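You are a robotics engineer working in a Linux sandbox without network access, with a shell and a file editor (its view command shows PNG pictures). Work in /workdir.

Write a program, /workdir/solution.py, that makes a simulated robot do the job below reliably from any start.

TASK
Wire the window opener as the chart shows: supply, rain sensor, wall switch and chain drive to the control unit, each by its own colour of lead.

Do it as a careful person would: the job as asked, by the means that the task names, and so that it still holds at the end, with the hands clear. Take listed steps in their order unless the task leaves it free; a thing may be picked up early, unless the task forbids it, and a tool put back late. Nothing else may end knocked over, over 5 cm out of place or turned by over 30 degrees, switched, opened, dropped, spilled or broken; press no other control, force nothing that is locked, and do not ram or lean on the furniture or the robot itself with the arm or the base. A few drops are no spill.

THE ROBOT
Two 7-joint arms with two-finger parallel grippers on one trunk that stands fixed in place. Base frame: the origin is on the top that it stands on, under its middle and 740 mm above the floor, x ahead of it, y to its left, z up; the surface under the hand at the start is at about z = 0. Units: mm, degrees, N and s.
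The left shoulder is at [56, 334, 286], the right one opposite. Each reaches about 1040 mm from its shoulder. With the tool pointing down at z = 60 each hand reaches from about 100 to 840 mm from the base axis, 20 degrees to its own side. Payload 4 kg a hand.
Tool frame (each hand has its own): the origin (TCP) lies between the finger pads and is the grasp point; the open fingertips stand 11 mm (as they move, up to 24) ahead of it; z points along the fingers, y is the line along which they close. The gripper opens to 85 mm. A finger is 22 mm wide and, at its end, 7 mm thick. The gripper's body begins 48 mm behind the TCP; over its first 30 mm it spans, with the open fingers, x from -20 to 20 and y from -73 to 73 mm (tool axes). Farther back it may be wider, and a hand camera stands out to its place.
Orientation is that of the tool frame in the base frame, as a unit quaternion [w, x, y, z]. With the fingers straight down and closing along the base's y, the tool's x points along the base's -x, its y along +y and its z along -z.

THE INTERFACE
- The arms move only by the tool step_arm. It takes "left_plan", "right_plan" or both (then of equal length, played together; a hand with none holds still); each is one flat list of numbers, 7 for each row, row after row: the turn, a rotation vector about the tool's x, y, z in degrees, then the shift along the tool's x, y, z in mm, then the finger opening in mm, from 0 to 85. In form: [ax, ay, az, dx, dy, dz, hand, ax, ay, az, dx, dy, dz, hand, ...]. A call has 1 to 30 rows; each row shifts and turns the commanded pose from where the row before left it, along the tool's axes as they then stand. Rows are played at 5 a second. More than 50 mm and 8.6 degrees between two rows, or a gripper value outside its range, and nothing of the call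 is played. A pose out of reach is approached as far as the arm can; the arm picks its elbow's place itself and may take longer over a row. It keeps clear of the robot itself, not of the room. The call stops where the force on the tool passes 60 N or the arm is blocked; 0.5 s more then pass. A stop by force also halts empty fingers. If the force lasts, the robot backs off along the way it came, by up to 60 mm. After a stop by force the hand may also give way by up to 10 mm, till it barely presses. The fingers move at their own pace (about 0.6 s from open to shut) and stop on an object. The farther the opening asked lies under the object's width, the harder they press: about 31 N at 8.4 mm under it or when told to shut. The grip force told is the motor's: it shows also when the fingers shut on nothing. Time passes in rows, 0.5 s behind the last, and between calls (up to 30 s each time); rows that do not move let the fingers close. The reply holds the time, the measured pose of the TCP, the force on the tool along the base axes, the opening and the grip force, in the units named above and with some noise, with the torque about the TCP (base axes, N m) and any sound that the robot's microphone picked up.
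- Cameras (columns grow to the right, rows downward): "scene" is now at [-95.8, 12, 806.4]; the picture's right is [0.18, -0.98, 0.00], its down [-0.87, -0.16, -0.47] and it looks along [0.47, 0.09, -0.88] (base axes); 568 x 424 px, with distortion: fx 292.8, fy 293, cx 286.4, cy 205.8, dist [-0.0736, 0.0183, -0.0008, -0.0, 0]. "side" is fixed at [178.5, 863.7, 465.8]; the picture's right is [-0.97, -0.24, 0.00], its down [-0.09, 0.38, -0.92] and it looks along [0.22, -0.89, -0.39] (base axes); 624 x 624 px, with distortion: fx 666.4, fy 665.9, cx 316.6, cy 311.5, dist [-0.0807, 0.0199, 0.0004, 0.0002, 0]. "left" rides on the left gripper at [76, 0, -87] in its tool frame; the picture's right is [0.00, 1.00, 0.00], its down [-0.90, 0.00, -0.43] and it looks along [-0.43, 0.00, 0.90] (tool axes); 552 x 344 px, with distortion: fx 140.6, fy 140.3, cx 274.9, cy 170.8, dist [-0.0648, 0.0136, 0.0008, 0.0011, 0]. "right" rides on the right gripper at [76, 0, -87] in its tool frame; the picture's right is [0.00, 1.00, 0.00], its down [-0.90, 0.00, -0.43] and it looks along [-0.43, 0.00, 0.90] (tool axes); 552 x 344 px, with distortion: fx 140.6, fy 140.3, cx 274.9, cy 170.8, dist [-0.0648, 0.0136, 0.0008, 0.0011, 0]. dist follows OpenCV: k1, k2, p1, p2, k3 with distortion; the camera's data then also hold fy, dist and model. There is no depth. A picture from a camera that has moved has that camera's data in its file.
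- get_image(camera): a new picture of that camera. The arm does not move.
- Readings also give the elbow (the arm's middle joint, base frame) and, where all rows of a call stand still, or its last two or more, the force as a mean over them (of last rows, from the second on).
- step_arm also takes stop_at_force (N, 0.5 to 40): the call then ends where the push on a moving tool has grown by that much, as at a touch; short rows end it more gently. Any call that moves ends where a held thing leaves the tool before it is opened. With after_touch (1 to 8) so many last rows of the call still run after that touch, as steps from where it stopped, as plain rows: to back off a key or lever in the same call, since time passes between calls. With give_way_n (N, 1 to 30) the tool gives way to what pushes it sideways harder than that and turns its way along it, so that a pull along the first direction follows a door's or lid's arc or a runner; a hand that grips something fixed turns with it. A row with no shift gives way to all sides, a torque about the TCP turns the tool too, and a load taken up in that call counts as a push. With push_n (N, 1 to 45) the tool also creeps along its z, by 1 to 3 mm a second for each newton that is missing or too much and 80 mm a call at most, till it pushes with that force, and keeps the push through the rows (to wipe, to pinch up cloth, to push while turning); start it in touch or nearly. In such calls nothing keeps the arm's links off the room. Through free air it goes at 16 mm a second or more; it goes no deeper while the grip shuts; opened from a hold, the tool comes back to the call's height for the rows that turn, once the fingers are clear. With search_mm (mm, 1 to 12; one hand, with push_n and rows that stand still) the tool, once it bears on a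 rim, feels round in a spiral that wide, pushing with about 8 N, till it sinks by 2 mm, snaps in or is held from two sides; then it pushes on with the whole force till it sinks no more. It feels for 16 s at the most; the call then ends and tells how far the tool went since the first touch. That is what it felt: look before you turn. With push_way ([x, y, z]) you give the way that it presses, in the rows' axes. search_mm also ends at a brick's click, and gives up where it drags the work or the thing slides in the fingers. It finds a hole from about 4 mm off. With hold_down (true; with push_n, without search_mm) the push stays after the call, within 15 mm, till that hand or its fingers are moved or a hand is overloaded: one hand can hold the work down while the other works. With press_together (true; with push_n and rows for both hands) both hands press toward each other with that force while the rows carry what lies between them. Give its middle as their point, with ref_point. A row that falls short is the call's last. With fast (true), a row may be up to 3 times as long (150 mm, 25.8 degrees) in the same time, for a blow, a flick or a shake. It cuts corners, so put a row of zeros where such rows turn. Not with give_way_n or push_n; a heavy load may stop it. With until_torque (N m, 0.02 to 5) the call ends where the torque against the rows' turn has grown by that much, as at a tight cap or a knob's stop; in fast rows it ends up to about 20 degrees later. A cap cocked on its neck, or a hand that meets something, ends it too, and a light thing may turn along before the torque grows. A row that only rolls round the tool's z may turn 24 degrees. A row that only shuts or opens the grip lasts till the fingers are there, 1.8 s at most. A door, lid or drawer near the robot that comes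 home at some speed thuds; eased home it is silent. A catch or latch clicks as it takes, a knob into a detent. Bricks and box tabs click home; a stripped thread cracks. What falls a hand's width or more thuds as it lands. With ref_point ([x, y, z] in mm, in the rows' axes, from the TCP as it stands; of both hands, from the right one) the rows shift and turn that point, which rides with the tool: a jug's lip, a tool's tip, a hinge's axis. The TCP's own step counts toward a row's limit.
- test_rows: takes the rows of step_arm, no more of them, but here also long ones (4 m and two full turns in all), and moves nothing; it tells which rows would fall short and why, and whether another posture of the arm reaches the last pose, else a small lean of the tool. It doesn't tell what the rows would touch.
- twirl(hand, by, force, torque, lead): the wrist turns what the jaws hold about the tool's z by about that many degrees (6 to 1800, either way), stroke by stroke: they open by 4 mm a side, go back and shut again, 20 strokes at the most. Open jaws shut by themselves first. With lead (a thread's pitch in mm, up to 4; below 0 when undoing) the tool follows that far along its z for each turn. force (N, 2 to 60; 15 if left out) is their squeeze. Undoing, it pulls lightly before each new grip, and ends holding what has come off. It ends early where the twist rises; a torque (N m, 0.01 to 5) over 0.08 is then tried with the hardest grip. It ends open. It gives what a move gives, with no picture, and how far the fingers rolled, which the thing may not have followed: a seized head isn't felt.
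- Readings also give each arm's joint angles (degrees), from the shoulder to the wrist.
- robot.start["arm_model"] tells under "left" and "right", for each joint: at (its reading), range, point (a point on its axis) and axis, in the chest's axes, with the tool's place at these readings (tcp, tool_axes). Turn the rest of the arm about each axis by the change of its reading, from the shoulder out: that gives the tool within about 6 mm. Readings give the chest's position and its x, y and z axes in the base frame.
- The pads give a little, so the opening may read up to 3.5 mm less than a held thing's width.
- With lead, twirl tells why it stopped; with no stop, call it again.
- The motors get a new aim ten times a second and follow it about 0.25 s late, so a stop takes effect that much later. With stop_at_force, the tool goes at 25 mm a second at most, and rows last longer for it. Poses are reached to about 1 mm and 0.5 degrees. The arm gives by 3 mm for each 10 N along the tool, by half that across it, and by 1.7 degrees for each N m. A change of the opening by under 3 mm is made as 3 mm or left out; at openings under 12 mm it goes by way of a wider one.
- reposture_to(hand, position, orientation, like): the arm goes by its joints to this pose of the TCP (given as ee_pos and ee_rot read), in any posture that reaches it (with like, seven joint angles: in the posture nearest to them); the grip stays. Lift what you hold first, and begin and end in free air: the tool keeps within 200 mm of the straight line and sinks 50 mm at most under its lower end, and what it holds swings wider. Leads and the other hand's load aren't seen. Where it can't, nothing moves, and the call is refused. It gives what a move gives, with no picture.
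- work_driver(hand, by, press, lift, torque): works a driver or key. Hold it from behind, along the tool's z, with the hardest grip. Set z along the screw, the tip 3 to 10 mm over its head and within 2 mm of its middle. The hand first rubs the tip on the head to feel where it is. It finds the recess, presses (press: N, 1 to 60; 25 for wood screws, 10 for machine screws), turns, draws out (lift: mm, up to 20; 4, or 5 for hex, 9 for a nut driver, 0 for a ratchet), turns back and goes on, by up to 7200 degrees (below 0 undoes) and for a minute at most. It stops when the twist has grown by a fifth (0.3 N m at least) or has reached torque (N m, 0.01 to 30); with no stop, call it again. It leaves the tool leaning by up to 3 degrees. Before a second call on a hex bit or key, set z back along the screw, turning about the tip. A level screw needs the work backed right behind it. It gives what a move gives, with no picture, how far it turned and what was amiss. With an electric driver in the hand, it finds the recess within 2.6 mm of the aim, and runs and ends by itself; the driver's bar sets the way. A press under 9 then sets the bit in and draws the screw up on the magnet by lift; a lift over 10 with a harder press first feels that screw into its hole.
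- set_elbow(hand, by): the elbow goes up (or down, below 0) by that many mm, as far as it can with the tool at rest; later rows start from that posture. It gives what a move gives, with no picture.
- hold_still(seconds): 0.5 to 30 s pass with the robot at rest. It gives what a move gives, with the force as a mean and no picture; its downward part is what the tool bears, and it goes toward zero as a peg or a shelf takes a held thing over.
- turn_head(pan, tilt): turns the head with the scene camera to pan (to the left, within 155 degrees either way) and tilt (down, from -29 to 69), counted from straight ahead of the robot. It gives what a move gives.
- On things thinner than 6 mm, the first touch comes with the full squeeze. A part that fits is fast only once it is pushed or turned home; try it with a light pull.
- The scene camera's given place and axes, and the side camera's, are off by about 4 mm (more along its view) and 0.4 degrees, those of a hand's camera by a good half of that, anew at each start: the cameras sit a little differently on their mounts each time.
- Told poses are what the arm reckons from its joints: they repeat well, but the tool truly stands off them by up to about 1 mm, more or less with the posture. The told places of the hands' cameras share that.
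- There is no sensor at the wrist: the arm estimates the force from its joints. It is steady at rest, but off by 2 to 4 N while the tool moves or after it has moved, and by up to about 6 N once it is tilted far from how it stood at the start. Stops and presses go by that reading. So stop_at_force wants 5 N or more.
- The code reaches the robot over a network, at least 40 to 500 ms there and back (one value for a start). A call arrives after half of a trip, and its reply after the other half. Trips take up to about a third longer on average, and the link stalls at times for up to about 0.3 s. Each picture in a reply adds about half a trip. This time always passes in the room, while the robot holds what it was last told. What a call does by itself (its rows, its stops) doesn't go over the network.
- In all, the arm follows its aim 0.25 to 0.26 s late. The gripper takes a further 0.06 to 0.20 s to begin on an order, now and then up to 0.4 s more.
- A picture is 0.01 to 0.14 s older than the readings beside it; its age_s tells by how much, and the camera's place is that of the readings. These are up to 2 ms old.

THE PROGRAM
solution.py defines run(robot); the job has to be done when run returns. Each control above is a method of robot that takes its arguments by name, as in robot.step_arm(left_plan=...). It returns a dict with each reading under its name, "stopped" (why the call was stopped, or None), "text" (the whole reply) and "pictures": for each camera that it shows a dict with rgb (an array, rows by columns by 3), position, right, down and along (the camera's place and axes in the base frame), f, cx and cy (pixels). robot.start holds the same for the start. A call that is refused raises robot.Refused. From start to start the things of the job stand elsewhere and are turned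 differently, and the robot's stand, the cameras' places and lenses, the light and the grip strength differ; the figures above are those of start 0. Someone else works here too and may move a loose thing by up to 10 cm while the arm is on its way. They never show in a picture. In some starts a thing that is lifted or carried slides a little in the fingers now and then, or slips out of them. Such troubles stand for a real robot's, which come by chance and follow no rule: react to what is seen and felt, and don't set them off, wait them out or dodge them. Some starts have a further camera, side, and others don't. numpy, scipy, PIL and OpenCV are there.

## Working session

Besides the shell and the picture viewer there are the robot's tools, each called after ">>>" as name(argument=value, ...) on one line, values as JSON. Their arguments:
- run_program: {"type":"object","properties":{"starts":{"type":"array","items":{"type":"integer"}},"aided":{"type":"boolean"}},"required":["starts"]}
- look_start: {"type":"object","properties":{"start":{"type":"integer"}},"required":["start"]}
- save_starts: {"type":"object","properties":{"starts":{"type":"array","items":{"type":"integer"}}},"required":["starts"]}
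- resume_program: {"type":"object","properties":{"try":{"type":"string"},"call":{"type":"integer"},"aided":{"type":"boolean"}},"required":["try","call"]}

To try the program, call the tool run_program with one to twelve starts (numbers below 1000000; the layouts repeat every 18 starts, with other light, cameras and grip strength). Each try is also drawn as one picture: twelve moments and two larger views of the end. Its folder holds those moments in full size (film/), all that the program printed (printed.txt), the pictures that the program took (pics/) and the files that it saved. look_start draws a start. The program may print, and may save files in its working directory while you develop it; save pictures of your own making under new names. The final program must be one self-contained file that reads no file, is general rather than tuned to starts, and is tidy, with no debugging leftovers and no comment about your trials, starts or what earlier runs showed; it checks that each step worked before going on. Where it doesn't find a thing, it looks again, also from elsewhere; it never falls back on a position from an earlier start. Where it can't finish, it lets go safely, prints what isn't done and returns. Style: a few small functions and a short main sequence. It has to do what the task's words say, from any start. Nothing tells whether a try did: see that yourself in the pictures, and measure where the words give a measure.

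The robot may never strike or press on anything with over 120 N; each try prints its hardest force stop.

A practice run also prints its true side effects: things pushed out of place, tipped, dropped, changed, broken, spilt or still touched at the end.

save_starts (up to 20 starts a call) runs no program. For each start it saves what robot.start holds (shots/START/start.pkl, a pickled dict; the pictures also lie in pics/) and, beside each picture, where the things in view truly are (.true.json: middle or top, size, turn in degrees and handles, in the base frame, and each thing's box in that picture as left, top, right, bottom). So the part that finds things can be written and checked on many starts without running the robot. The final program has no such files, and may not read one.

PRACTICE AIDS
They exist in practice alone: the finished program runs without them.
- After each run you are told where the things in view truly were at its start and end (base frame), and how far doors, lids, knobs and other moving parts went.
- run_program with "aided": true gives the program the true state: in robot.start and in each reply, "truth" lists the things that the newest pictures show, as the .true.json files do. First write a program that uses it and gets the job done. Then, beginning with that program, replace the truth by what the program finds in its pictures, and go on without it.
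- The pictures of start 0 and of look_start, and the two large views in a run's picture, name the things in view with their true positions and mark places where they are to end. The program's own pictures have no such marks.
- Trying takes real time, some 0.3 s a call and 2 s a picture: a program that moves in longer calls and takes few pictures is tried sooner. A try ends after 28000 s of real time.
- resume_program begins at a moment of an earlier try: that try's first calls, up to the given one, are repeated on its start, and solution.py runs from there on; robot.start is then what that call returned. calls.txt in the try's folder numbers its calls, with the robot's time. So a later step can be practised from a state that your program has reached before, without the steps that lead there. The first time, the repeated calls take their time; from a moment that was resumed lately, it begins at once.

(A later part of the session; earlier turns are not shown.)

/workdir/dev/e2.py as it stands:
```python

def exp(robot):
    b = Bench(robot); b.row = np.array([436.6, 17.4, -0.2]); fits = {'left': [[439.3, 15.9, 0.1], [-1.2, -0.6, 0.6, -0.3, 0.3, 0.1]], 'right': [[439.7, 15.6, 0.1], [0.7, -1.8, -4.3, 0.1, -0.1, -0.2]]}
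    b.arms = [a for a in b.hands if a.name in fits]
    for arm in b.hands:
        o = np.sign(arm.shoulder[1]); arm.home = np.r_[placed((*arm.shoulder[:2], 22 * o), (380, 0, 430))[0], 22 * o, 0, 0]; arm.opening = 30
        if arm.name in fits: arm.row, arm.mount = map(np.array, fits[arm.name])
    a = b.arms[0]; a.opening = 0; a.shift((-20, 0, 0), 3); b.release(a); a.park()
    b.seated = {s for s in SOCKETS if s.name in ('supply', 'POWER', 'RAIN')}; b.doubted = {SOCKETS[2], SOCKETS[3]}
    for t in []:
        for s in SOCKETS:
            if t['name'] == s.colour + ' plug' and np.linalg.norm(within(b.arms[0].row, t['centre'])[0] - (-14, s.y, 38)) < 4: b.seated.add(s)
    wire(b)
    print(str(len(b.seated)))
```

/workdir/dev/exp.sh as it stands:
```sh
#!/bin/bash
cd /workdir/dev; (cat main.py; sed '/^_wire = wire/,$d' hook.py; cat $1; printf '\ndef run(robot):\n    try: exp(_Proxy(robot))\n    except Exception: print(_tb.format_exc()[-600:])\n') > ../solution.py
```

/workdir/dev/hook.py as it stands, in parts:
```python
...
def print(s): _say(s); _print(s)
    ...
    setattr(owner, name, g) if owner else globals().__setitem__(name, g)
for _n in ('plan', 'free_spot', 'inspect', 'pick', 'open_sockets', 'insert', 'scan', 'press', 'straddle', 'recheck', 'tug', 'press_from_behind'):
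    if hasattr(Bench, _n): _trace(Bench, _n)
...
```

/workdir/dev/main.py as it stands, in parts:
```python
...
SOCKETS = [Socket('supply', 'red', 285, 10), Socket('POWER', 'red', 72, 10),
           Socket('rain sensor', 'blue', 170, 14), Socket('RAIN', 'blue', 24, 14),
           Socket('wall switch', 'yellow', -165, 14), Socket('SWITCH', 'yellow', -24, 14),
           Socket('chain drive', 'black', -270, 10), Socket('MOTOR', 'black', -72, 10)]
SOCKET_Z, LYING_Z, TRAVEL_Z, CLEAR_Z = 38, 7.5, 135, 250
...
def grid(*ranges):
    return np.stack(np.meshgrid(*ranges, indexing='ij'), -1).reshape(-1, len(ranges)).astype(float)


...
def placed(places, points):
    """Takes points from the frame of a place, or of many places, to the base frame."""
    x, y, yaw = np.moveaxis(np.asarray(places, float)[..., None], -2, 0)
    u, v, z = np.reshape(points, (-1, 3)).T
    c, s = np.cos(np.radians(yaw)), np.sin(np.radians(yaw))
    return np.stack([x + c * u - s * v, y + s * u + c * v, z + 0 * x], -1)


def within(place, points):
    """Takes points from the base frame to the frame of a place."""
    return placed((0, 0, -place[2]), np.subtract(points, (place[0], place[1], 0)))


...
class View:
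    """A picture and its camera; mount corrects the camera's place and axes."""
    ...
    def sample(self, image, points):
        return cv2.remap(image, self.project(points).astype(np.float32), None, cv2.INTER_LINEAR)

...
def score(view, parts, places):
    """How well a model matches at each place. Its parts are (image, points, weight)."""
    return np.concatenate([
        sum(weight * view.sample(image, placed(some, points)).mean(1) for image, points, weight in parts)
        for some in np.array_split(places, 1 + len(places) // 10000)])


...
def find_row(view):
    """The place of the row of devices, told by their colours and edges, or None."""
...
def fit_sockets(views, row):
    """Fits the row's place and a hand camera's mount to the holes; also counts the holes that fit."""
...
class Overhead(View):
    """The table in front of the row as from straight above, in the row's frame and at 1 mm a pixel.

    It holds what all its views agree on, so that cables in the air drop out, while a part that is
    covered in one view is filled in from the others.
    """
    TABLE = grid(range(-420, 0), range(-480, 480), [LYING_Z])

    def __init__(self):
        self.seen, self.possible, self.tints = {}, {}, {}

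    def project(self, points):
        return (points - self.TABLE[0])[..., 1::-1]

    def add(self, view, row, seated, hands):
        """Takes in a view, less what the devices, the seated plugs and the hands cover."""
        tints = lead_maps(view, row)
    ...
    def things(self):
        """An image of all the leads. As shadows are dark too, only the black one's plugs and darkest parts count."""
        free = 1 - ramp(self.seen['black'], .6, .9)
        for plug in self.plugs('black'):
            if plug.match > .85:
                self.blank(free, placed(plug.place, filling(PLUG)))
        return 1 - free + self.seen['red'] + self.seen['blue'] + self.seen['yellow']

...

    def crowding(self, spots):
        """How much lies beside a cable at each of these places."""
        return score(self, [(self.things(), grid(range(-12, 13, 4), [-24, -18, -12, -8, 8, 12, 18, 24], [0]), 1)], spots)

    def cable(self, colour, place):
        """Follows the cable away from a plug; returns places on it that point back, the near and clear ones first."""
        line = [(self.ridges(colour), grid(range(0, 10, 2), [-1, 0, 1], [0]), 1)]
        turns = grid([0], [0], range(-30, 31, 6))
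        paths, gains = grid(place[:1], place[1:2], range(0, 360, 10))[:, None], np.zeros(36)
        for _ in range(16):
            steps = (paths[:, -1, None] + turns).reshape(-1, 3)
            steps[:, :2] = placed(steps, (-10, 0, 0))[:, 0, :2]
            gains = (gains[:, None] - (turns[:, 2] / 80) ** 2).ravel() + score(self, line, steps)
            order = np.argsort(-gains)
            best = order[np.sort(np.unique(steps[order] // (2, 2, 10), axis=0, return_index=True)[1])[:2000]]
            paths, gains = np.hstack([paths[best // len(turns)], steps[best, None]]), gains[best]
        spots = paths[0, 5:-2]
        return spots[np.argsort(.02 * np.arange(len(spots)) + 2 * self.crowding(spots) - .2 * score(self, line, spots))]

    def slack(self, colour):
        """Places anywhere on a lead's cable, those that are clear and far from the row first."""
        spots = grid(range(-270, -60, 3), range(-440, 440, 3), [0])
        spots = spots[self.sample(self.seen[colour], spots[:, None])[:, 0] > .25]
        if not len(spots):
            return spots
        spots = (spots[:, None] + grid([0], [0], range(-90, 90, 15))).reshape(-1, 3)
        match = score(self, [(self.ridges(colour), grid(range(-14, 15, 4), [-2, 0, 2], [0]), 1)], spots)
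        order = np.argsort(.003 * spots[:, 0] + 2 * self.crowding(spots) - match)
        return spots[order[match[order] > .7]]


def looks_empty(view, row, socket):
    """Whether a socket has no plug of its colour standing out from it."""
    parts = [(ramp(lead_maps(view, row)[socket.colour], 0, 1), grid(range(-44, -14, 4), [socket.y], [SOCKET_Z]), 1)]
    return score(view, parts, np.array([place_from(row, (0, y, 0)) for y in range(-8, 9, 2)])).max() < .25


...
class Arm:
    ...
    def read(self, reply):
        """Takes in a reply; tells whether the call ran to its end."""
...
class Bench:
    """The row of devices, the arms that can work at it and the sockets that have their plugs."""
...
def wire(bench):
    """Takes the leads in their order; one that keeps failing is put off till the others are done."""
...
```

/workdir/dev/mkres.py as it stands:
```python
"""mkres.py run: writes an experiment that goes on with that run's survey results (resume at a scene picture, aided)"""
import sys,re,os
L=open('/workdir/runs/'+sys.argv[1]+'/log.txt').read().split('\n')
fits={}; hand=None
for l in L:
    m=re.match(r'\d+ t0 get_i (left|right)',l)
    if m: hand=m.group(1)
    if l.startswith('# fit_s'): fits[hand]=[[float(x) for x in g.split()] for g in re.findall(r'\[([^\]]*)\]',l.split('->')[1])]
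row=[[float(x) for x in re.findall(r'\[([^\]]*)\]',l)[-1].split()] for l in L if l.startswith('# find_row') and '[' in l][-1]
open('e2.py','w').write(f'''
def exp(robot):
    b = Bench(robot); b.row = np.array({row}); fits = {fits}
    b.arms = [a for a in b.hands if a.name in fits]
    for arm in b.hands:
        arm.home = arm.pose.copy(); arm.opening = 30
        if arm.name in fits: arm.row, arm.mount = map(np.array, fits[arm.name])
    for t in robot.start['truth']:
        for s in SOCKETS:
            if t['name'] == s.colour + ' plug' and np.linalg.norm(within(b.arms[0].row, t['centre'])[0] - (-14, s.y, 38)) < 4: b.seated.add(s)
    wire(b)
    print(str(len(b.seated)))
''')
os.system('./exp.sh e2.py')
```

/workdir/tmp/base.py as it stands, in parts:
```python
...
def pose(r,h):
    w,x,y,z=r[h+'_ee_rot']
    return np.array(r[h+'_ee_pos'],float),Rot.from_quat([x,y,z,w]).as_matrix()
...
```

View /workdir/tmp/slack.png

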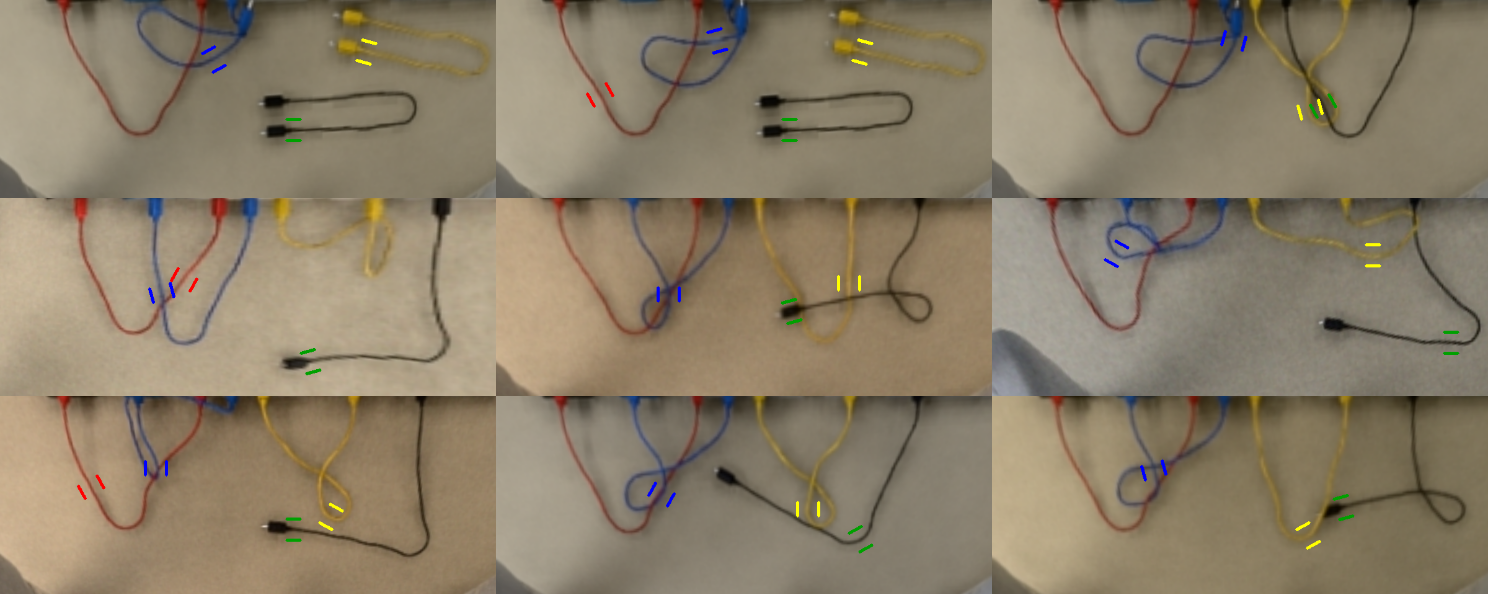

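```bash
cd /workdir/dev && python3 - <<'E'
s=open('main.py').read()
old=s[s.index("    def crowding(self, spots):"):s.index("def looks_empty")]
new='''    def cable(self, colour, place):
        """Follows the cable away from a plug; returns places on it that point back, the near and clear ones first."""
        line = [(self.ridges(colour), grid(range(0, 10, 2), [-1, 0, 1], [0]), 1)]
        turns = grid([0], [0], range(-30, 31, 6))
        paths, gains = grid(place[:1], place[1:2], range(0, 360, 10))[:, None], np.zeros(36)
        for _ in range(16):
            steps = (paths[:, -1, None] + turns).reshape(-1, 3)
            steps[:, :2] = placed(steps, (-10, 0, 0))[:, 0, :2]
            gains = (gains[:, None] - (turns[:, 2] / 80) ** 2).ravel() + score(self, line, steps)
            order = np.argsort(-gains)
            best = order[np.sort(np.unique(steps[order] // (2, 2, 10), axis=0, return_index=True)[1])[:2000]]
            paths, gains = np.hstack([paths[best // len(turns)], steps[best, None]]), gains[best]
        spots = paths[0, 5:-2]
        beside = [(self.things(), BESIDE_CABLE, 1)]
        costs = .02 * np.arange(len(spots)) + 2 * score(self, beside, spots) - .2 * score(self, line, spots)
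        return spots[np.argsort(costs)]

    def slack(self, colour):
        """Places anywhere on a lead's cable, those that are clear and far from the row first."""
        ridges = {other: self.ridges(other) for other in self.tints}
        spots = grid(range(-270, -75, 3), range(-440, 440, 3), [0])
        spots = spots[np.argsort(-self.sample(ridges[colour], spots[:, None])[:, 0])[:1000]]
        spots = (spots[:, None] + grid([0], [0], range(-90, 90, 15))).reshape(-1, 3)
        match = score(self, [(ridges[colour], grid(range(-14, 15, 4), [0], [0]), 1)], spots)
        crowding = score(self, [(sum(ridges.values()), BESIDE_CABLE, 1)], spots)
        order = np.argsort(.002 * spots[:, 0] + 4 * crowding - .5 * match)
        return spots[order[match[order] > .5]]


'''
s=s.replace(old,new)
s=s.replace('''    TABLE = grid(range(-420, 0), range(-480, 480), [LYING_Z])
''','''    TABLE = grid(range(-420, 0), range(-480, 480), [LYING_Z])
    BESIDE_CABLE = grid(range(-12, 13, 4), [-24, -18, -12, -8, 8, 12, 18, 24], [0])
''').replace(', BESIDE_CABLE, 1',', self.BESIDE_CABLE, 1')
open('main.py','w').write(s)
E
awk 'length>120{print FILENAME": "FNR}' main.py; python3 t22.py
```

```text
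037_start302 199_scene.png [('red', 1930, [[-216.0, 175.0, -90.0]], 0.07), ('blue', 994, [[-96.0, 130.0, 60.0]], 0.07), ('yellow', 1087, [[-117.0, -341.0, 75.0]], 0.07), ('black', 3558, [[-210.0, -134.0, -90.0]], 0.07)]
037_start302 285_scene.png [('red', 1917, [[-216.0, 175.0, -90.0]], 0.08), ('blue', 1280, [[-81.0, 160.0, -15.0]], 0.07), ('yellow', 1067, [[-117.0, -344.0, 75.0]], 0.08), ('black', 3455, [[-210.0, -143.0, -90.0]], 0.08)]
037_start302 569_scene.png [('red', 1751, [[-216.0, 175.0, -90.0]], 0.08), ('blue', 1474, [[-90.0, 163.0, 0.0]], 0.09), ('yellow', 1814, [[-78.0, -53.0, 45.0]], 0.08), ('black', 1499, [[-210.0, -197.0, -45.0]], 0.08)]
037_start311 314_scene.png [('red', 2027, [[-213.0, 199.0, 60.0]], 0.08), ('blue', 1847, [[-234.0, 103.0, -90.0]], 0.07), ('yellow', 142, [[-78.0, -113.0, -75.0]], 0.08), ('black', 3293, [[-255.0, -188.0, -90.0]], 0.09)]
037_start304 274_scene.png [('red', 1330, [[-204.0, 202.0, 45.0]], 0.07), ('blue', 1188, [[-108.0, 142.0, 30.0]], 0.08), ('yellow', 1879, [[-225.0, -116.0, 60.0]], 0.07), ('black', 1700, [[-174.0, -122.0, -75.0]], 0.08)]
037_start307 282_scene.png [('red', 1803, [[-210.0, 193.0, -90.0]], 0.08), ('blue', 780, [[-96.0, 181.0, -90.0]], 0.08), ('yellow', 501, [[-81.0, -170.0, 60.0]], 0.08), ('black', 3279, [[-231.0, -281.0, 75.0]], 0.08)]
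028_start90014 420_scene.png [('red', 1849, [[-213.0, 196.0, -90.0]], 0.08), ('blue', 1246, [[-132.0, 151.0, -15.0]], 0.08), ('yellow', 2525, [[-99.0, -137.0, -45.0]], 0.08), ('black', 2539, [[-252.0, -275.0, -60.0]], 0.07)]
027_start205 278_scene.png [('red', 1580, [[-213.0, 202.0, 60.0]], 0.08), ('blue', 2419, [[-129.0, 166.0, -75.0]], 0.08), ('yellow', 2185, [[-189.0, -143.0, 0.0]], 0.07), ('black', 3031, [[-237.0, -170.0, -90.0]], 0.07)]
027_start200 275_scene.png [('red', 1432, [[-204.0, 211.0, 45.0]], 0.09), ('blue', 1267, [[-174.0, 178.0, 75.0]], 0.08), ('yellow', 2233, [[-138.0, -146.0, -15.0]], 0.08), ('black', 1833, [[-195.0, -323.0, 45.0]], 0.08)]
```

View /workdir/tmp/slack.png

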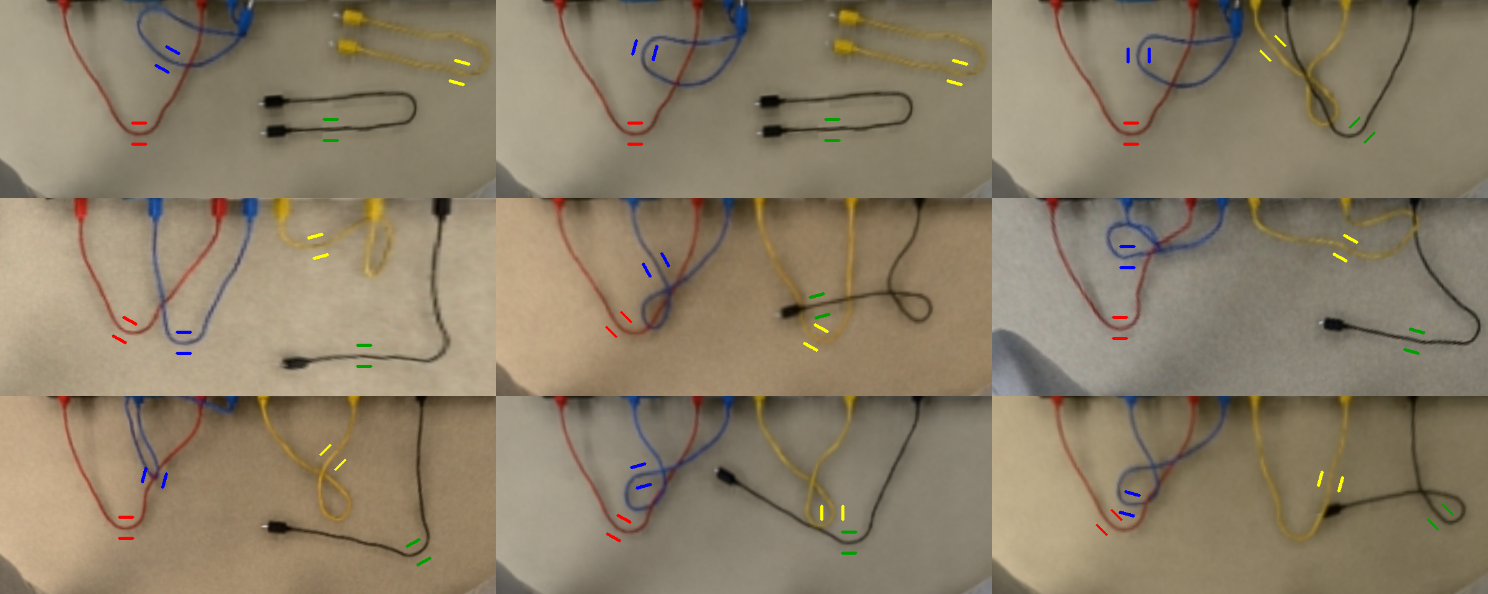

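```bash
cd /workdir/dev && cat > mkres2.py <<'E'
"""mkres2.py run: like mkres.py, for a run without a log"""
import sys,glob,json,os,numpy as np
from PIL import Image
from main import *
def load(f):
    j=json.load(open(f[:-4]+'.json')); j['rgb']=np.array(Image.open(f).convert('RGB')); return j
d='/workdir/runs/'+sys.argv[1]+'/pics/'
row=find_row(View(load(sorted(glob.glob(d+'*_scene.png'))[1])))
third=sorted(glob.glob(d+'*_scene.png'))[2]
fits={}
for h in ('left','right'):
    fs=[f for f in sorted(glob.glob(d+f'*_{h}.png'))[1:] if f<third]
    if fs:
        r,m,n=fit_sockets([View(load(f)) for f in fs],row); fits[h]=[r.tolist(),m.tolist()]; print(h,r,m,n)
open('e2.py','w').write(f'''
def exp(robot):
    b = Bench(robot); b.row = np.array({row.tolist()}); fits = {fits}
    b.arms = [a for a in b.hands if a.name in fits]
    for arm in b.hands:
        arm.home = arm.pose.copy(); arm.opening = 30
        if arm.name in fits: arm.row, arm.mount = map(np.array, fits[arm.name])
    for t in robot.start['truth']:
        for s in SOCKETS:
            if t['name'] == s.colour + ' plug' and np.linalg.norm(within(b.arms[0].row, t['centre'])[0] - (-14, s.y, 38)) < 4: b.seated.add(s)
    wire(b)
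    print(str(len(b.seated)))
''')
os.system('./exp.sh e2.py')
E
sed -i "s/'recheck', 'tug',/'recheck', 'tug', 'search',/" hook.py; python3 mkres2.py 037_start302
```

```text
left [4.39909386e+02 1.63686810e+01 1.03488529e-01] [ 0.72926542 -0.62482312  1.68284823 -0.01453594 -0.34376734  0.07305982] 15
right [ 4.39750359e+02  1.47994740e+01 -8.56960690e-02] [ 1.71018484  2.39428874 -2.74279909 -0.1160216  -0.04782147  0.04461377] 16
```

>>> resume_program(try="037_start302", call=168, aided=true)

```text
start 302: the program ran to its end; ended at 1026 s after 301 calls; force stops 0; side effects: none; picture: runs/038_start302/film.png
truly, at the start (base frame, mm): red lead middle [229.0, 299.0, 3.0]; red plug middle [233.0, 166.0, 8.0], turned -81.0 degrees; red plug middle [280.0, 177.0, 8.0], turned -76.0 degrees; blue lead middle [349.0, 306.0, 3.0]; blue plug middle [356.0, 171.0, 8.0], turned -59.0 degrees; blue plug middle [402.0, 182.0, 8.0], turned -86.0 degrees; yellow lead middle [359.0, -277.0, 3.0]; yellow plug middle [361.0, -142.0, 8.0], turned -101.0 degrees; yellow plug middle [408.0, -151.0, 8.0], turned -96.0 degrees; black lead middle [258.0, -156.0, 3.0]; black plug middle [225.0, -27.0, 8.0], turned -107.0 degrees; black plug middle [273.0, -24.0, 8.0], turned -83.0 degrees; tape roll middle [670.0, -520.0, 20.0], turned -90.0 degrees
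truly, at the end (base frame, mm): red lead middle [306.0, 193.0, 15.0]; red plug middle [424.0, 87.0, 37.0], turned -171.0 degrees; red plug middle [425.0, 300.0, 38.0], turned -136.0 degrees; blue lead middle [342.0, 112.0, 23.0]; blue plug middle [427.0, 185.0, 38.0], turned -90.0 degrees; blue plug middle [427.0, 39.0, 38.0], turned -96.0 degrees; yellow lead middle [387.0, -118.0, 19.0]; yellow plug middle [427.0, -150.0, 38.0], turned 45.0 degrees; yellow plug middle [426.0, -9.0, 38.0], turned 85.0 degrees; black lead middle [304.0, -157.0, 17.0]; black plug middle [425.0, -57.0, 38.0], turned 3.0 degrees; black plug middle [425.0, -255.0, 38.0], turned 35.0 degrees
blue lead: the plug is not where it was seen
blue lead: no loose plug was found
yellow lead: the plug did not come up with the hand
yellow lead: the plug did not come up with the hand
yellow lead: the plug did not snap in
8
```

```bash
cd /workdir && cp dev/main_v12.py solution.py; grep -v "^# plugs" runs/038_start302/log.txt | awk '/no loose/{f=1} f' | cut -c1-210 | head -230
```

```text
blue lead: no loose plug was found
70 t481 step_ l n11 [389.8 186.8 135.8 0.1 -0.2 12.1] F[-2 1 0] g29.6
71 t483 step_ l n2 [388.8 186.6 134.8 0.1 -0.4 12.1] F[0 2 -1] g21.6 in[13.7 99. 103.6]
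72 t487 step_ l n17 [388.7 186.7 55.1 0. 0.3 12. ] F[-2 3 1] g21.6 in[30.8 99.8 24.5] stop_at_force
73 t488 step_ l n1 [389. 186.6 55.5 0. 0.2 12.1] F[-2 3 1] g21.6 in[30.4 99.7 25. ]
74 t489 step_ l n1 [389. 186.6 54.3 0. 0.3 12.1] F[0 2 -2] g21.6 in[30.7 99.7 23.6] stop_at_force
75 t490 step_ l n1 [389. 186.5 54.5 0. 0.2 12.1] F[0 2 -2] g21.6 in[30.6 99.6 24. ]
76 t491 step_ l n2 [389.1 185.4 54.2 0. 0.2 12.1] F[-1 2 0] g0.0 in[30.6 98.5 23.7]
77 t492 step_ l n1 [389.2 185.4 54.3 0. 0.2 12.1] F[-1 2 0] g0.0 in[30.5 98.5 23.8]
# press (left,[397.1 186.3 54.6 0.1 0. 12. ],[-1.2 2.4 -0.4]) -> 0
# press_from_behind (left,G(-4,0,r0,t12,o24,d19.7),rain sensor) -> 0
78 t493 step_ l n2 [389.2 185.4 54.3 0. 0.2 12.1] F[-1 2 0] g23.9
79 t495 step_ l n6 [353. 185.8 54.2 0. 0.2 12.1] F[0 3 -1] g23.9 stop_at_force
80 t504 step_ l n25 [351.5 186.3 251.3 0. 0.2 12.1] F[-1 1 1] g23.9 stop_at_force
81 t506 step_ l n9 [411.8 479.7 429.2 22. -0.6 0.1] F[0 2 -1] g30.0 j[-11 9 16 74 -3 97 4]
# recheck (rain sensor) -> None
82 t0 get_i scene red[424, 87, 37] red[425, 300, 38] blu[394, 19, 36] blu[427, 39, 38] yel[361, -142, 8] yel[408, -151, 8] bla[225, -27, 8] bla[273, -24, 8]
# open_sockets () -> (rain sensor,wall switch,SWITCH,chain drive,MOTOR)
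83 t511 step_ l n14 [315. 71.9 120. -59.7 -0.2 -0.1] F[0 3 -1] g34.0
84 t513 step_ l n1 [313.9 70.8 118.7 -59.7 -0.1 -0.1] F[-2 2 -1] g34.0
85 t514 step_ l n1 [313.8 71.6 120.3 -59.7 -0.2 -0.1] F[0 3 0] g34.0
86 t514 step_ l n1 [313.9 71.5 120.3 -59.7 -0.1 -0.1] F[0 3 0] g34.0
87 t516 step_ l n4 [314.1 71.2 64.7 -60.3 0.2 -0.1] F[0 3 -1] g34.0
88 t516 step_ l n1 [314. 71.3 64.7 -60.3 0.3 -0. ] F[0 3 -1] g34.0
89 t521 step_ l n20 [313.8 71.5 25.1 -59.7 0.2 -0.1] F[0 3 1] g34.0 stop_at_force
# entry 0
# straddle (left,G(0,0,r0,t0,o34,d17.5),[-126. 55. -60.],0) -> None
90 t522 step_ l n2 [313.9 71.5 25.5 -59.7 -0. -0.3] F[-1 3 0] g3.1 in[84.8 -43.2 -10.9]
91 t527 step_ l n19 [223.7 71.6 32.8 -59.7 -0.1 -0.1] F[0 1 1] g3.1 in[85.9 48.5 24.7] stop_at_force
92 t528 step_ l n2 [223.8 71.5 32.8 -59.8 -0.2 0.3] F[-2 4 1] g24.4
93 t538 step_ l n28 [224. 72.2 250.9 -59.8 -0.2 0.3] F[-2 1 1] g24.4 stop_at_force
94 t542 step_ l n13 [412.3 477.2 432.8 21.7 -0.2 0.2] F[0 4 0] g30.4 j[-3 9 25 74 -4 98 6]
# search ((rain sensor)) -> None
95 t0 get_i scene red[424, 87, 37] red[425, 300, 38] blu[310, -1, 8] blu[427, 39, 38] yel[361, -142, 8] yel[408, -151, 8] bla[225, -27, 8] bla[273, -24, 8]
# open_sockets () -> (rain sensor,wall switch,SWITCH,chain drive,MOTOR)
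# plan ((left,right),[-126.1 -18.1 -5.7],rain sensor) -> (left,G(-4,0,r0,t12,o24,d19.7),G(-4,0,r0,t12,o24,d19.7))
96 t547 step_ l n15 [282.1 2.6 133.8 -5.2 -0. 12.1] F[-1 0 -1] g30.4
97 t548 step_ l n1 [281.6 2.7 133.5 -5.1 -0. 11.9] F[-1 2 -1] g30.4
98 t0 get_i left
# clutter 16:0/0 8:0/0 0:0/0 -4:0/0 -8:0/0 -16:16/16 -26:19/19 -38:20/19 -50:16/16
# inspect (left,G(-4,0,r0,t12,o24,d19.7),[-126.1 -18.1 -5.7],blue) -> ([-131. -15.3 -8.1] q1.26,.)
# plan ((left),[-131. -15.3 -8.1],rain sensor,.) -> (left,G(-4,0,r0,t12,o24,d19.7),G(-4,0,r0,t12,o24,d19.7))
99 t550 step_ l n1 [301.3 1.8 120.3 -8.2 0.1 12.1] F[-1 3 0] g24.4
100 t551 step_ l n1 [301.3 1.8 120.4 -8.2 0.1 12.1] F[-1 3 0] g24.4
101 t552 step_ l n4 [300.6 1.7 66.6 -8.2 0.2 12.1] F[-2 3 2] g24.4
102 t553 step_ l n1 [300.5 1.6 66.7 -8.2 0.1 12.1] F[-2 4 1] g24.4
103 t558 step_ l n20 [301.4 1.6 25.9 -7.8 0.2 12.1] F[0 2 1] g24.4 stop_at_force
# entry -4
# straddle (left,G(-4,0,r0,t12,o24,d19.7),[-131. -15.3 -8.1],-4) -> None
104 t559 step_ l n2 [301.4 1.6 26.2 -7.7 0.1 12.1] F[1 1 1] g15.1 in[4.7 0.5 19.6]
105 t562 step_ l n7 [301.5 2.1 81.1 -7.7 0.1 12. ] F[1 3 -1] g15.1 in[4.4 -0. 20.5] stop_at_force
# pick (left,G(-4,0,r0,t12,o24,d19.7),[-131. -15.3 -8.1],.) -> G(-4,0,r0,t12,o24,d19.1)
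106 t570 step_ l n17 [378.7 186.3 81.1 0.1 -0.1 11.7] F[-1 3 0] g15.1 in[5.2 0.3 20.6] stop_at_force
107 t572 step_ l n3 [377.9 185.4 56.6 0.1 -0.1 12.2] F[0 1 0] g14.7 in[5. 0.4 20.1]
108 t573 step_ l n3 [399.4 187.1 56.7 0. 0.3 12.1] F[0 2 0] g14.7 in[4.5 0.2 20.1] stop_at_force
109 t574 step_ l n1 [399.5 186.5 56.9 0. 0.3 12.2] F[-1 2 0] g14.7 in[4.3 0.6 20.3]
110 t575 step_ l n1 [398.4 186.3 56.8 0.1 -0.2 11.7] F[-1 1 0] g14.7 in[4.6 0.2 20.2] stop_at_force
111 t576 step_ l n1 [398.5 186.3 56.7 0.1 -0.2 11.7] F[-1 1 0] g14.7 in[4.5 0.2 20. ]
112 t580 step_ l n22 [416.2 185.9 56.8 -0.2 -0.1 11.1] F[-11 1 4] g14.7 in[5. 0.8 20.1] stop_at_force
113 t582 step_ l n5 [417.9 185.6 56.6 0.1 0.2 11.8] F[-13 0 -2] g14.7 in[5.1 0.7 20.1] heard: snap
114 t584 step_ l n5 [417.9 185.7 56.5 -0.1 0. 11.9] F[-20 0 2] g14.7 in[5.1 0.7 20. ]
115 t585 step_ l n4 [417.7 185.6 56.2 0.1 -0.2 12.5] F[-3 2 -3] g14.7 in[5.1 0.5 19.8]
# press (left,[417.6 186.3 56.7 0.1 0. 12. ],[-0.2 1. 0.3]) -> 20.30249558692397
# insert (left,G(-4,0,r0,t12,o24,d19.1),rain sensor) -> None
116 t586 step_ l n2 [418.6 185.7 57.3 0.1 -0.2 13. ] F[-1 4 0] g23.9
117 t588 step_ l n6 [383.2 185.8 57.5 0.1 -0.2 13. ] F[0 3 0] g23.9 stop_at_force
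118 t597 step_ l n25 [382.5 186.1 250.1 0.1 -0.2 12.9] F[-1 2 0] g23.9 stop_at_force
119 t599 step_ l n9 [411.4 478.6 429.8 22.3 -0.1 0.3] F[0 3 1] g30.0 j[-17 9 7 74 -1 97 2]
120 t0 get_i scene red[424, 87, 37] red[425, 300, 38] blu[427, 185, 38] blu[427, 39, 38] yel[361, -142, 8] yel[408, -151, 8] bla[225, -27, 8] bla[273, -24, 8]
# open_sockets () -> (wall switch,SWITCH,chain drive,MOTOR)
# plan ((left,right),[-75.8 -159.4 77.5],SWITCH) -> (right,G(-4,0,r0,t12,o24,d19.7),G(-4,0,r0,t12,o24,d19.7))
# plan ((left,right),[-27.8 -167.4 77.5],SWITCH) -> (left,G(-4,0,r-20,t12,o24,d26.3),G(-4,0,r0,t12,o24,d26.3))
121 t605 step_ l n19 [404.2 -185.6 135.6 77.5 0.3 11.9] F[-1 2 0] g30.0
122 t606 step_ l n1 [404.4 -185.5 135.9 77.5 0.2 11.8] F[-1 3 1] g30.0
123 t0 get_i left
# clutter 16:0/0 8:0/0 0:0/0 -4:0/0 -8:0/0 -16:0/0 -26:0/0 -38:0/0 -50:0/0
# inspect (left,G(-4,0,r-20,t12,o24,d26.3),[-27.8 -167.4 77.5],yellow) -> ([-33.1 -167.9 79.4] q1.27,.)
# plan ((left),[-33.1 -167.9 79.4],SWITCH,.) -> (left,G(-8,0,r-16,t12,o24,d25.0),G(-8,0,r0,t12,o24,d25.0))
124 t608 step_ l n3 [397.5 -163.3 120.3 79.5 -16.1 12. ] F[-1 2 -1] g23.9
125 t608 step_ l n1 [398.3 -163.4 120.4 79.5 -16.1 12.2] F[0 2 0] g23.9
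126 t610 step_ l n4 [397.7 -163.1 70.5 79.5 -16.1 12.2] F[0 3 2] g23.9
127 t611 step_ l n1 [397.8 -163.2 71.1 79.5 -16.1 12.2] F[0 3 2] g23.9
128 t616 step_ l n21 [398.5 -163.8 30.1 79.5 -15.9 11.9] F[-1 2 0] g23.9 stop_at_force
# entry -8
# straddle (left,G(-8,0,r-16,t12,o24,d25.0),[-33.1 -167.9 79.4],-8) -> None
129 t617 step_ l n2 [399. -164.5 32.5 79.5 -15.9 11.8] F[-1 2 3] g15.1 in[9.6 -0.3 26.9]
130 t620 step_ l n7 [398.5 -164.9 85.8 79.5 -15.9 11.8] F[-1 2 -1] g15.1 in[9.1 -0.5 26. ] stop_at_force
# pick (left,G(-8,0,r-16,t12,o24,d25.0),[-33.1 -167.9 79.4],.) -> G(-8,0,r-16,t12,o24,d26.6)
131 t627 step_ l n14 [373.7 -6.7 88.7 0.2 -0. 12. ] F[1 4 -2] g15.1 in[10. 0.4 26.4] stop_at_force
132 t628 step_ l n3 [372.9 -8.2 63.9 0.2 -0. 11.9] F[0 3 -1] g15.1 in[9.8 0.9 26.5]
133 t629 step_ l n3 [393.5 -8.2 64.2 -0.2 0. 11.9] F[-1 2 -2] g15.1 in[9.2 0.8 26.7] stop_at_force
134 t630 step_ l n1 [393.7 -8.2 64.2 -0.2 0. 11.9] F[-1 2 -2] g15.1 in[10. 0.7 26.8]
135 t635 step_ l n22 [407.1 -8.3 62.3 -0.6 0.2 11.2] F[-1 3 -4] g15.1 in[9.9 0.6 26.7] stop_at_force stopped in row 21 (left): force
136 t637 step_ l n5 [406.7 -8.7 61.5 0.3 -0.2 12.2] F[-9 3 -3] g15.1 in[10. 0.3 26.2]
137 t638 step_ l n5 [407.1 -8.6 61.7 0.1 -0. 11.7] F[-15 5 -1] g15.1 in[9.8 0.4 26.2]
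138 t640 step_ l n5 [408.2 -8.5 62.1 0.1 0.1 11.6] F[-19 6 2] g15.1 in[9.7 0.6 26.6]
139 t641 step_ l n5 [412. -8.4 61.9 0. 0.1 11.8] F[-20 3 1] g15.1 in[9.8 0.7 26.5] heard: snap
140 t643 step_ l n5 [412.2 -8.3 62. -0. -0.1 11.6] F[-26 4 3] g14.7 in[9.7 0.6 26.5]
141 t645 step_ l n5 [412. -8.1 61.9 0.1 -0.5 12.4] F[-6 -1 -3] g14.7 in[9.5 0.7 26.6]
# press (left,[412.4 -7.7 64. 0.1 0. 12. ],[-0.5 3.4 -0.6]) -> 25.99833199549084
# insert (left,G(-8,0,r0,t12,o24,d26.6),SWITCH) -> None
142 t646 step_ l n2 [412. -8.1 62. 0.1 -0.5 12.4] F[-2 4 2] g23.9
143 t648 step_ l n6 [377.9 -6.3 62.8 0.1 -0.5 13.4] F[-1 2 0] g23.9 stop_at_force
144 t656 step_ l n24 [377.5 -8.1 250.7 0.1 -0.5 13.3] F[-2 5 0] g23.9 stop_at_force
145 t660 step_ l n14 [410.9 478.7 432.7 22.3 -0. 0.2] F[-1 3 0] g30.0 j[-23 9 0 73 0 97 1]
146 t0 get_i scene red[424, 87, 37] red[425, 300, 38] blu[427, 185, 38] blu[427, 39, 38] yel[380, 0, 8] yel[427, -9, 38] bla[225, -27, 8] bla[273, -24, 8]
# open_sockets () -> (wall switch,chain drive,MOTOR)
# plan ((left,right),[-56.1 -16.2 35.7],wall switch) -> (right,G(-8,0,r0,t32,o21,d23.2),G(-8,0,r-12,t32,o21,d23.2))
147 t664 step_ r n14 [353.8 -20.8 134.2 35.6 -0.1 11.9] F[1 -1 0] g30.0
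148 t665 step_ r n1 [353.9 -21.2 134.5 35.6 -0. 12.1] F[1 0 0] g30.0
149 t0 get_i right
150 t668 step_ r n6 [313.8 123.9 149.9 -0. -0.5 0.1] F[2 -1 0] g30.0
151 t668 step_ r n1 [314. 123.4 150.3 0.1 -0.3 0.1] F[2 -1 0] g30.0
152 t0 get_i right
153 t671 step_ r n7 [313. -126.8 148.4 -0.5 0.5 -0. ] F[1 0 0] g30.0
154 t672 step_ r n1 [313. -126.6 148.3 -0.5 0.2 -0. ] F[0 0 0] g30.0
155 t0 get_i right
# clutter 16:16/15 8:16/16 0:15/15 -4:15/15 -8:15/15 -16:12/15 -26:15/16 -38:15/16 -50:14/15
# inspect (right,G(-8,0,r0,t32,o21,d23.2),[-56.1 -16.2 35.7],yellow) -> ([-61.6 -16.6 36.2] q1.18,.)
# plan ((right),[-61.6 -16.6 36.2],wall switch,.) -> (right,G(-8,0,r0,t12,o24,d19.7),G(-8,0,r0,t12,o24,d19.7))
156 t674 step_ r n6 [332.1 -34.3 120.5 36.5 0. 12. ] F[2 0 -1] g23.9
157 t675 step_ r n1 [331.9 -34.4 120.7 36.4 0.2 12. ] F[1 0 0] g23.9
158 t676 step_ r n1 [333.3 -35.1 119.4 36. 0.1 12. ] F[0 1 0] g23.9
159 t677 step_ r n1 [333.4 -35.1 119.5 36. 0.1 12. ] F[0 1 0] g23.9
160 t678 step_ r n4 [332.3 -35.3 66.4 36.4 0.1 11.9] F[2 0 0] g23.9
161 t679 step_ r n1 [332.6 -35.2 66.8 36.4 0.1 11.9] F[1 -1 0] g23.9
162 t684 step_ r n21 [333.3 -34.5 26.4 35.9 -0.3 12.3] F[2 0 2] g23.9 stop_at_force
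163 t688 step_ r n15 [367.3 -9.9 26.4 36.2 -0.2 11.8] F[0 -1 2] g23.9 stop_at_force
# entry -52
# straddle (right,G(-8,0,r0,t12,o24,d19.7),[-61.6 -16.6 36.2],-52) -> None
164 t688 step_ r n1 [367.5 -9.7 34.4 36.2 -0.3 11.9] F[1 1 -2] g23.9
165 t690 step_ r n2 [367.7 -9.7 34.4 36.2 -0.3 11.9] F[2 0 -1] g13.2 in[27.6 -8.5 32.7]
166 t693 step_ r n15 [364.5 -5.7 29.6 36.7 0.5 12.6] F[1 -1 -1] g20.8 in[34.1 -2.1 29.8] stop_at_force stopped in row 12 (right): force
167 t694 step_ r n2 [366.7 -6.3 30.9 36.5 0.4 12.7] F[3 -3 0] g2.7 in[33. 0.1 30.9]
168 t695 step_ r n8 [363.7 -13.8 34.6 35.6 0.3 13. ] F[4 0 1] g2.7 in[31.7 -0.2 34.6] stop_at_force stopped in row 5 (right): force
169 t697 step_ r n7 [367.4 -15.5 51.9 35.3 0.2 12.7] F[4 0 -5] g2.7 in[27.6 1.1 45.1] stop_at_force stopped in row 4 (right): force
170 t700 step_ r n2 [367.7 -15.8 51.1 35.4 0.2 12.7] F[1 0 0] g23.5
171 t708 step_ r n25 [364.5 -16.9 253. 35.4 0.3 12.7] F[1 0 -1] g23.5 stop_at_force
172 t712 step_ r n13 [407.6 -477. 428.8 -22.3 0.2 0.2] F[0 0 -1] g29.6 j[4 9 33 75 -5 97 7]
yellow lead: the plug did not come up with the hand
173 t0 get_i scene red[424, 87, 37] red[425, 300, 38] blu[427, 185, 38] blu[427, 39, 38] yel[400, 11, 8] yel[427, -9, 39] bla[225, -27, 8] bla[273, -24, 8]
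# open_sockets () -> (wall switch,chain drive,MOTOR)
# plan ((left,right),[-36.2 -3.8 32.5],wall switch) -> (right,G(-50,0,r0,t12,o24,d19.7),None)
174 t718 step_ r n14 [371.8 -7.6 134.6 32.5 0.2 11.8] F[1 0 -1] g29.6
175 t719 step_ r n1 [371.9 -7.1 134.5 32.5 0.2 11.8] F[1 0 -1] g29.6
176 t0 get_i right
177 t722 step_ r n5 [333.5 136.1 149.5 -0.2 -0.2 0.1] F[1 -1 -1] g29.6
178 t722 step_ r n1 [333.5 136. 149.4 -0.1 -0.1 0.1] F[1 -2 -1] g29.6
179 t0 get_i right
# clutter 16:0/0 8:2/0 0:9/8 -4:10/8 -8:13/13 -16:14/15 -26:15/17 -38:2/14 -50:0/0
# inspect (right,G(-50,0,r0,t12,o24,d19.7),[-36.2 -3.8 32.5],yellow) -> ([-40.9 -5.7 28.8] q1.25,.)
# plan ((right),[-40.9 -5.7 28.8],wall switch,.) -> (right,G(-26,0,r0,t12,o24,d19.7),None)
180 t725 step_ r n5 [356.4 -14.3 120.4 28.8 0.2 12. ] F[0 0 1] g23.5
181 t726 step_ r n1 [356.6 -14. 120.3 28.6 0. 12. ] F[0 0 1] g23.5
182 t727 step_ r n4 [356.8 -13.9 66.4 28.6 0. 12. ] F[2 0 0] g23.5
183 t728 step_ r n1 [356.9 -13.8 66.5 28.6 0. 12. ] F[2 0 0] g23.5
184 t732 step_ r n20 [357. -13.8 28.4 28.6 0. 12. ] F[1 1 2] g23.5 stop_at_force
185 t734 step_ r n6 [372.3 -5.7 28.6 28.6 -0.1 11.8] F[-1 0 1] g23.5 stop_at_force
# entry -44
# straddle (right,G(-26,0,r0,t12,o24,d19.7),[-40.9 -5.7 28.8],-44) -> None
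186 t736 step_ r n2 [372.8 -5.8 28.9 29.1 0. 11.9] F[-1 -1 3] g4.8 in[35.8 1.2 27.9]
187 t738 step_ r n8 [346.8 -19.5 35.7 28.2 0.1 12.9] F[9 1 3] g4.8 in[34.3 -0.1 34.2] stop_at_force
188 t741 step_ r n7 [348.4 -21.5 78.3 28.2 -0.3 12.5] F[5 0 -4] g4.4 in[30.7 -7.3 39.8] stop_at_force stopped in row 7 (right): force
189 t743 step_ r n2 [348.9 -21.2 77.8 28.3 -0.2 12.4] F[1 1 0] g23.9
190 t750 step_ r n22 [347.2 -20.4 252.1 28.3 -0.2 12.4] F[1 0 0] g23.9 stop_at_force
191 t754 step_ r n13 [407.1 -476.1 429.6 -21.9 -0.1 -0.1] F[0 0 0] g30.0 j[12 10 44 75 -7 98 9]
yellow lead: the plug did not come up with the hand
192 t0 get_i scene red[424, 87, 37] red[425, 300, 38] blu[427, 185, 38] blu[427, 39, 38] yel[372, 9, 16] yel[426, -9, 39] bla[225, -27, 8] bla[273, -24, 8]
# open_sockets () -> (wall switch,chain drive,MOTOR)
# plan ((left,right),[-59.8 -7.8 31.9],wall switch) -> (right,G(-8,0,r0,t12,o24,d19.7),G(-8,0,r0,t12,o24,d19.7))
193 t758 step_ r n14 [352.2 -10.1 134.8 31.6 -0.2 12.4] F[0 1 0] g30.0
194 t760 step_ r n1 [353.5 -10.8 134.4 31.5 -0.3 12.3] F[0 0 0] g30.0
195 t0 get_i right
# clutter 16:5/4 8:12/8 0:16/16 -4:16/16 -8:17/16 -16:17/17 -26:16/17 -38:10/15 -50:0/0
# inspect (right,G(-8,0,r0,t12,o24,d19.7),[-59.8 -7.8 31.9],yellow) -> ([-70.3 -7. 34.3] q1.25,.)
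# plan ((right),[-70.3 -7. 34.3],wall switch,.) -> (right,G(-4,0,r0,t12,o24,d19.7),G(-4,0,r0,t12,o24,d19.7))
196 t762 step_ r n1 [322.6 -24.2 120.7 34.3 0.3 11.9] F[1 0 0] g23.9
197 t763 step_ r n1 [322.7 -24.2 120.6 34.3 0.2 11.8] F[1 0 0] g23.9
198 t764 step_ r n4 [323.5 -23.3 66.6 34.2 -0.1 12.1] F[0 -1 0] g23.9
199 t765 step_ r n1 [323.2 -23. 66.8 34.3 -0.1 12.1] F[0 -1 0] g23.9
200 t770 step_ r n21 [323.2 -22.9 25.7 34.3 -0.1 12.1] F[1 0 0] g23.9 stop_at_force
201 t774 step_ r n16 [362.1 3.1 25.7 34.3 0.2 11.7] F[0 -1 0] g23.9 stop_at_force
# entry -52
# straddle (right,G(-4,0,r0,t12,o24,d19.7),[-70.3 -7. 34.3],-52) -> None
202 t775 step_ r n2 [362. 3.3 26.4 34.3 0.2 11.7] F[0 0 0] g14.7 in[10.1 0.1 10.7]
203 t777 step_ r n7 [334.3 -16. 32.6 34.2 -0. 12.2] F[1 1 -1] g14.7 in[9.9 -0.3 10.9] stop_at_force
204 t780 step_ r n7 [334.7 -16.3 87.4 34.2 -0. 12.2] F[1 -1 0] g14.7 in[9.2 0. 10.6] stop_at_force
# pick (right,G(-4,0,r0,t12,o24,d19.7),[-70.3 -7. 34.3],.) -> G(-4,0,r0,t12,o24,d19.3)
205 t786 step_ r n12 [379.1 -149.4 81.6 0. 0.2 11.8] F[0 1 0] g14.7 in[9.7 -0.4 11.8] stop_at_force
206 t788 step_ r n3 [378.4 -150.4 56.6 0.1 0.2 11.8] F[1 -1 1] g14.7 in[9.6 -0.3 10.8]
207 t789 step_ r n3 [398.7 -150.1 56.5 0.1 -0.4 11.9] F[1 -1 0] g14.7 in[9.3 -0.1 10.7] stop_at_force
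208 t790 step_ r n1 [398.5 -150.1 56.7 0.1 -0.4 11.9] F[1 -1 0] g14.7 in[9.5 -0.1 10.9]
209 t793 step_ r n23 [401.4 -150.7 56.2 -0.1 -0.6 12.2] F[0 0 0] g14.7 in[9.4 0.2 11.4] stop_at_force stopped in row 13 (right): force
210 t810 step_ r n5 [401.4 -151.2 62.9 0.4 -0.4 11.5] F[-6 2 0] g14.7 in[9.6 -0.2 11. ] push_n,search_mm,push_way the right tool went since the first touch: [0.0, -0.5, 6.2]
211 t813 step_ r n12 [371.7 -152.2 63.1 -0.2 -0.4 11.9] F[2 0 0] g14.7 in[10.2 -0.3 11.4]
# free_spot (right,G(-4,0,r0,t12,o24,d19.3),[-59.8 -7.8 31.9],[-110 -165 0],wall switch) -> [321.5 -150. 26.4 -0.1 0. 12. ]
212 t816 step_ r n5 [321.9 -150.5 66.4 -0.1 0.2 12. ] F[1 0 -1] g14.7 in[8.9 -0.5 11.5] stop_at_force
213 t819 step_ r n14 [321.9 -150.7 26.3 -0. -0.3 11.9] F[0 0 1] g14.7 in[9.9 0.2 11.6] stop_at_force
214 t821 step_ r n2 [321.9 -150.7 26.3 -0. -0.3 11.9] F[0 0 1] g38.4
215 t830 step_ r n28 [322.6 -149.2 250.3 -0. -0.3 11.9] F[1 0 0] g38.4 stop_at_force
216 t833 step_ r n10 [406.5 -477.9 428.5 -21.9 0.5 0.3] F[0 0 0] g30.4 j[31 16 77 76 -16 100 20]
217 t837 repos r n0 [407.5 -476.3 429.1 -22.4 0.4 0. ] F[1 -1 -1] g30.4 j[-21 9 2 74 -1 97 1]
yellow lead: the plug did not snap in
218 t0 get_i scene red[424, 87, 37] red[425, 300, 38] blu[427, 185, 38] blu[427, 39, 38] yel[333, -81, 10] yel[426, -9, 38] bla[225, -27, 8] bla[273, -24, 8]
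# open_sockets () -> (wall switch,chain drive,MOTOR)
# plan ((left,right),[-103.4 -98.9 44.3],wall switch) -> (right,G(-4,0,r0,t12,o24,d19.7),G(-4,0,r0,t12,o24,d19.7))
219 t841 step_ r n13 [308.9 -110.3 133.2 44.6 -0.4 11.6] F[1 0 0] g30.4
220 t842 step_ r n1 [309. -110.4 133.2 44.5 -0.3 11.7] F[0 -1 0] g30.4
221 t0 get_i right
# clutter 16:0/0 8:0/0 0:0/0 -4:0/0 -8:0/0 -16:0/0 -26:0/0 -38:0/0 -50:0/0
# inspect (right,G(-4,0,r0,t12,o24,d19.7),[-103.4 -98.9 44.3],yellow) -> ([-108.7 -97.2 44.3] q1.29,.)
# plan ((right),[-108.7 -97.2 44.3],wall switch,.) -> (right,G(-4,0,r0,t12,o24,d19.7),G(-4,0,r0,t12,o24,d19.7))
222 t844 step_ r n1 [324.9 -88.1 120.2 44.6 0. 12. ] F[1 -1 -1] g23.5
223 t845 step_ r n1 [324.8 -88.2 120.3 44.6 0. 12. ] F[1 -1 -1] g23.5
224 t846 step_ r n4 [325. -87.7 66.1 44.1 0.1 11.8] F[0 0 1] g23.5
225 t847 step_ r n1 [325.3 -87.6 66.7 44. 0.1 11.9] F[0 0 1] g23.5
226 t852 step_ r n20 [325.3 -87.3 28.3 44.5 0.1 11.9] F[0 0 0] g23.5 stop_at_force
# entry -4
# straddle (right,G(-4,0,r0,t12,o24,d19.7),[-108.7 -97.2 44.3],-4) -> None
227 t852 step_ r n1 [325.6 -87.9 35.9 44.4 0.1 11.9] F[0 1 -1] g23.5
228 t854 step_ r n2 [324.7 -87.7 36. 44.4 0.1 11.9] F[0 0 -1] g16.4 in[5.5 1.8 28.8]
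229 t858 step_ r n15 [326.9 -87.8 26.1 44.1 0.2 12.3] F[0 0 0] g14.7 in[5.7 0.1 19.8] stop_at_force stopped in row 15 (right): force
230 t858 step_ r n2 [325.2 -87.7 26.2 44. -0.2 12.1] F[1 0 0] g14.7 in[5.5 -0.1 19.8]
231 t861 step_ r n7 [324.9 -88. 81.3 44.1 0.1 11.8] F[1 1 0] g14.7 in[6. -0.1 20. ] stop_at_force
# pick (right,G(-4,0,r0,t12,o24,d19.7),[-108.7 -97.2 44.3],.) -> G(-4,0,r0,t12,o24,d19.1)
232 t865 step_ r n7 [379.2 -149.5 81.3 0. 0.2 12.2] F[1 0 1] g15.1 in[5.7 -0.4 20. ] stop_at_force
233 t866 step_ r n3 [378.4 -150.6 56.6 0. 0.2 12.2] F[0 0 1] g14.7 in[5.5 -0.5 20.2]
234 t868 step_ r n3 [398.5 -150.3 56.8 0.1 -0.1 11.8] F[0 -1 -1] g14.7 in[5.4 -0.3 20.3] stop_at_force
235 t869 step_ r n1 [398.3 -150.3 56.9 0.1 -0.2 11.8] F[0 -1 -1] g14.7 in[5.6 -0.4 20.5]
236 t874 step_ r n23 [412.4 -150.2 57.1 -0. -0.2 11.8] F[1 -1 -1] g14.7 in[5.5 -0.3 20.7] stop_at_force stopped in row 22 (right): force
```

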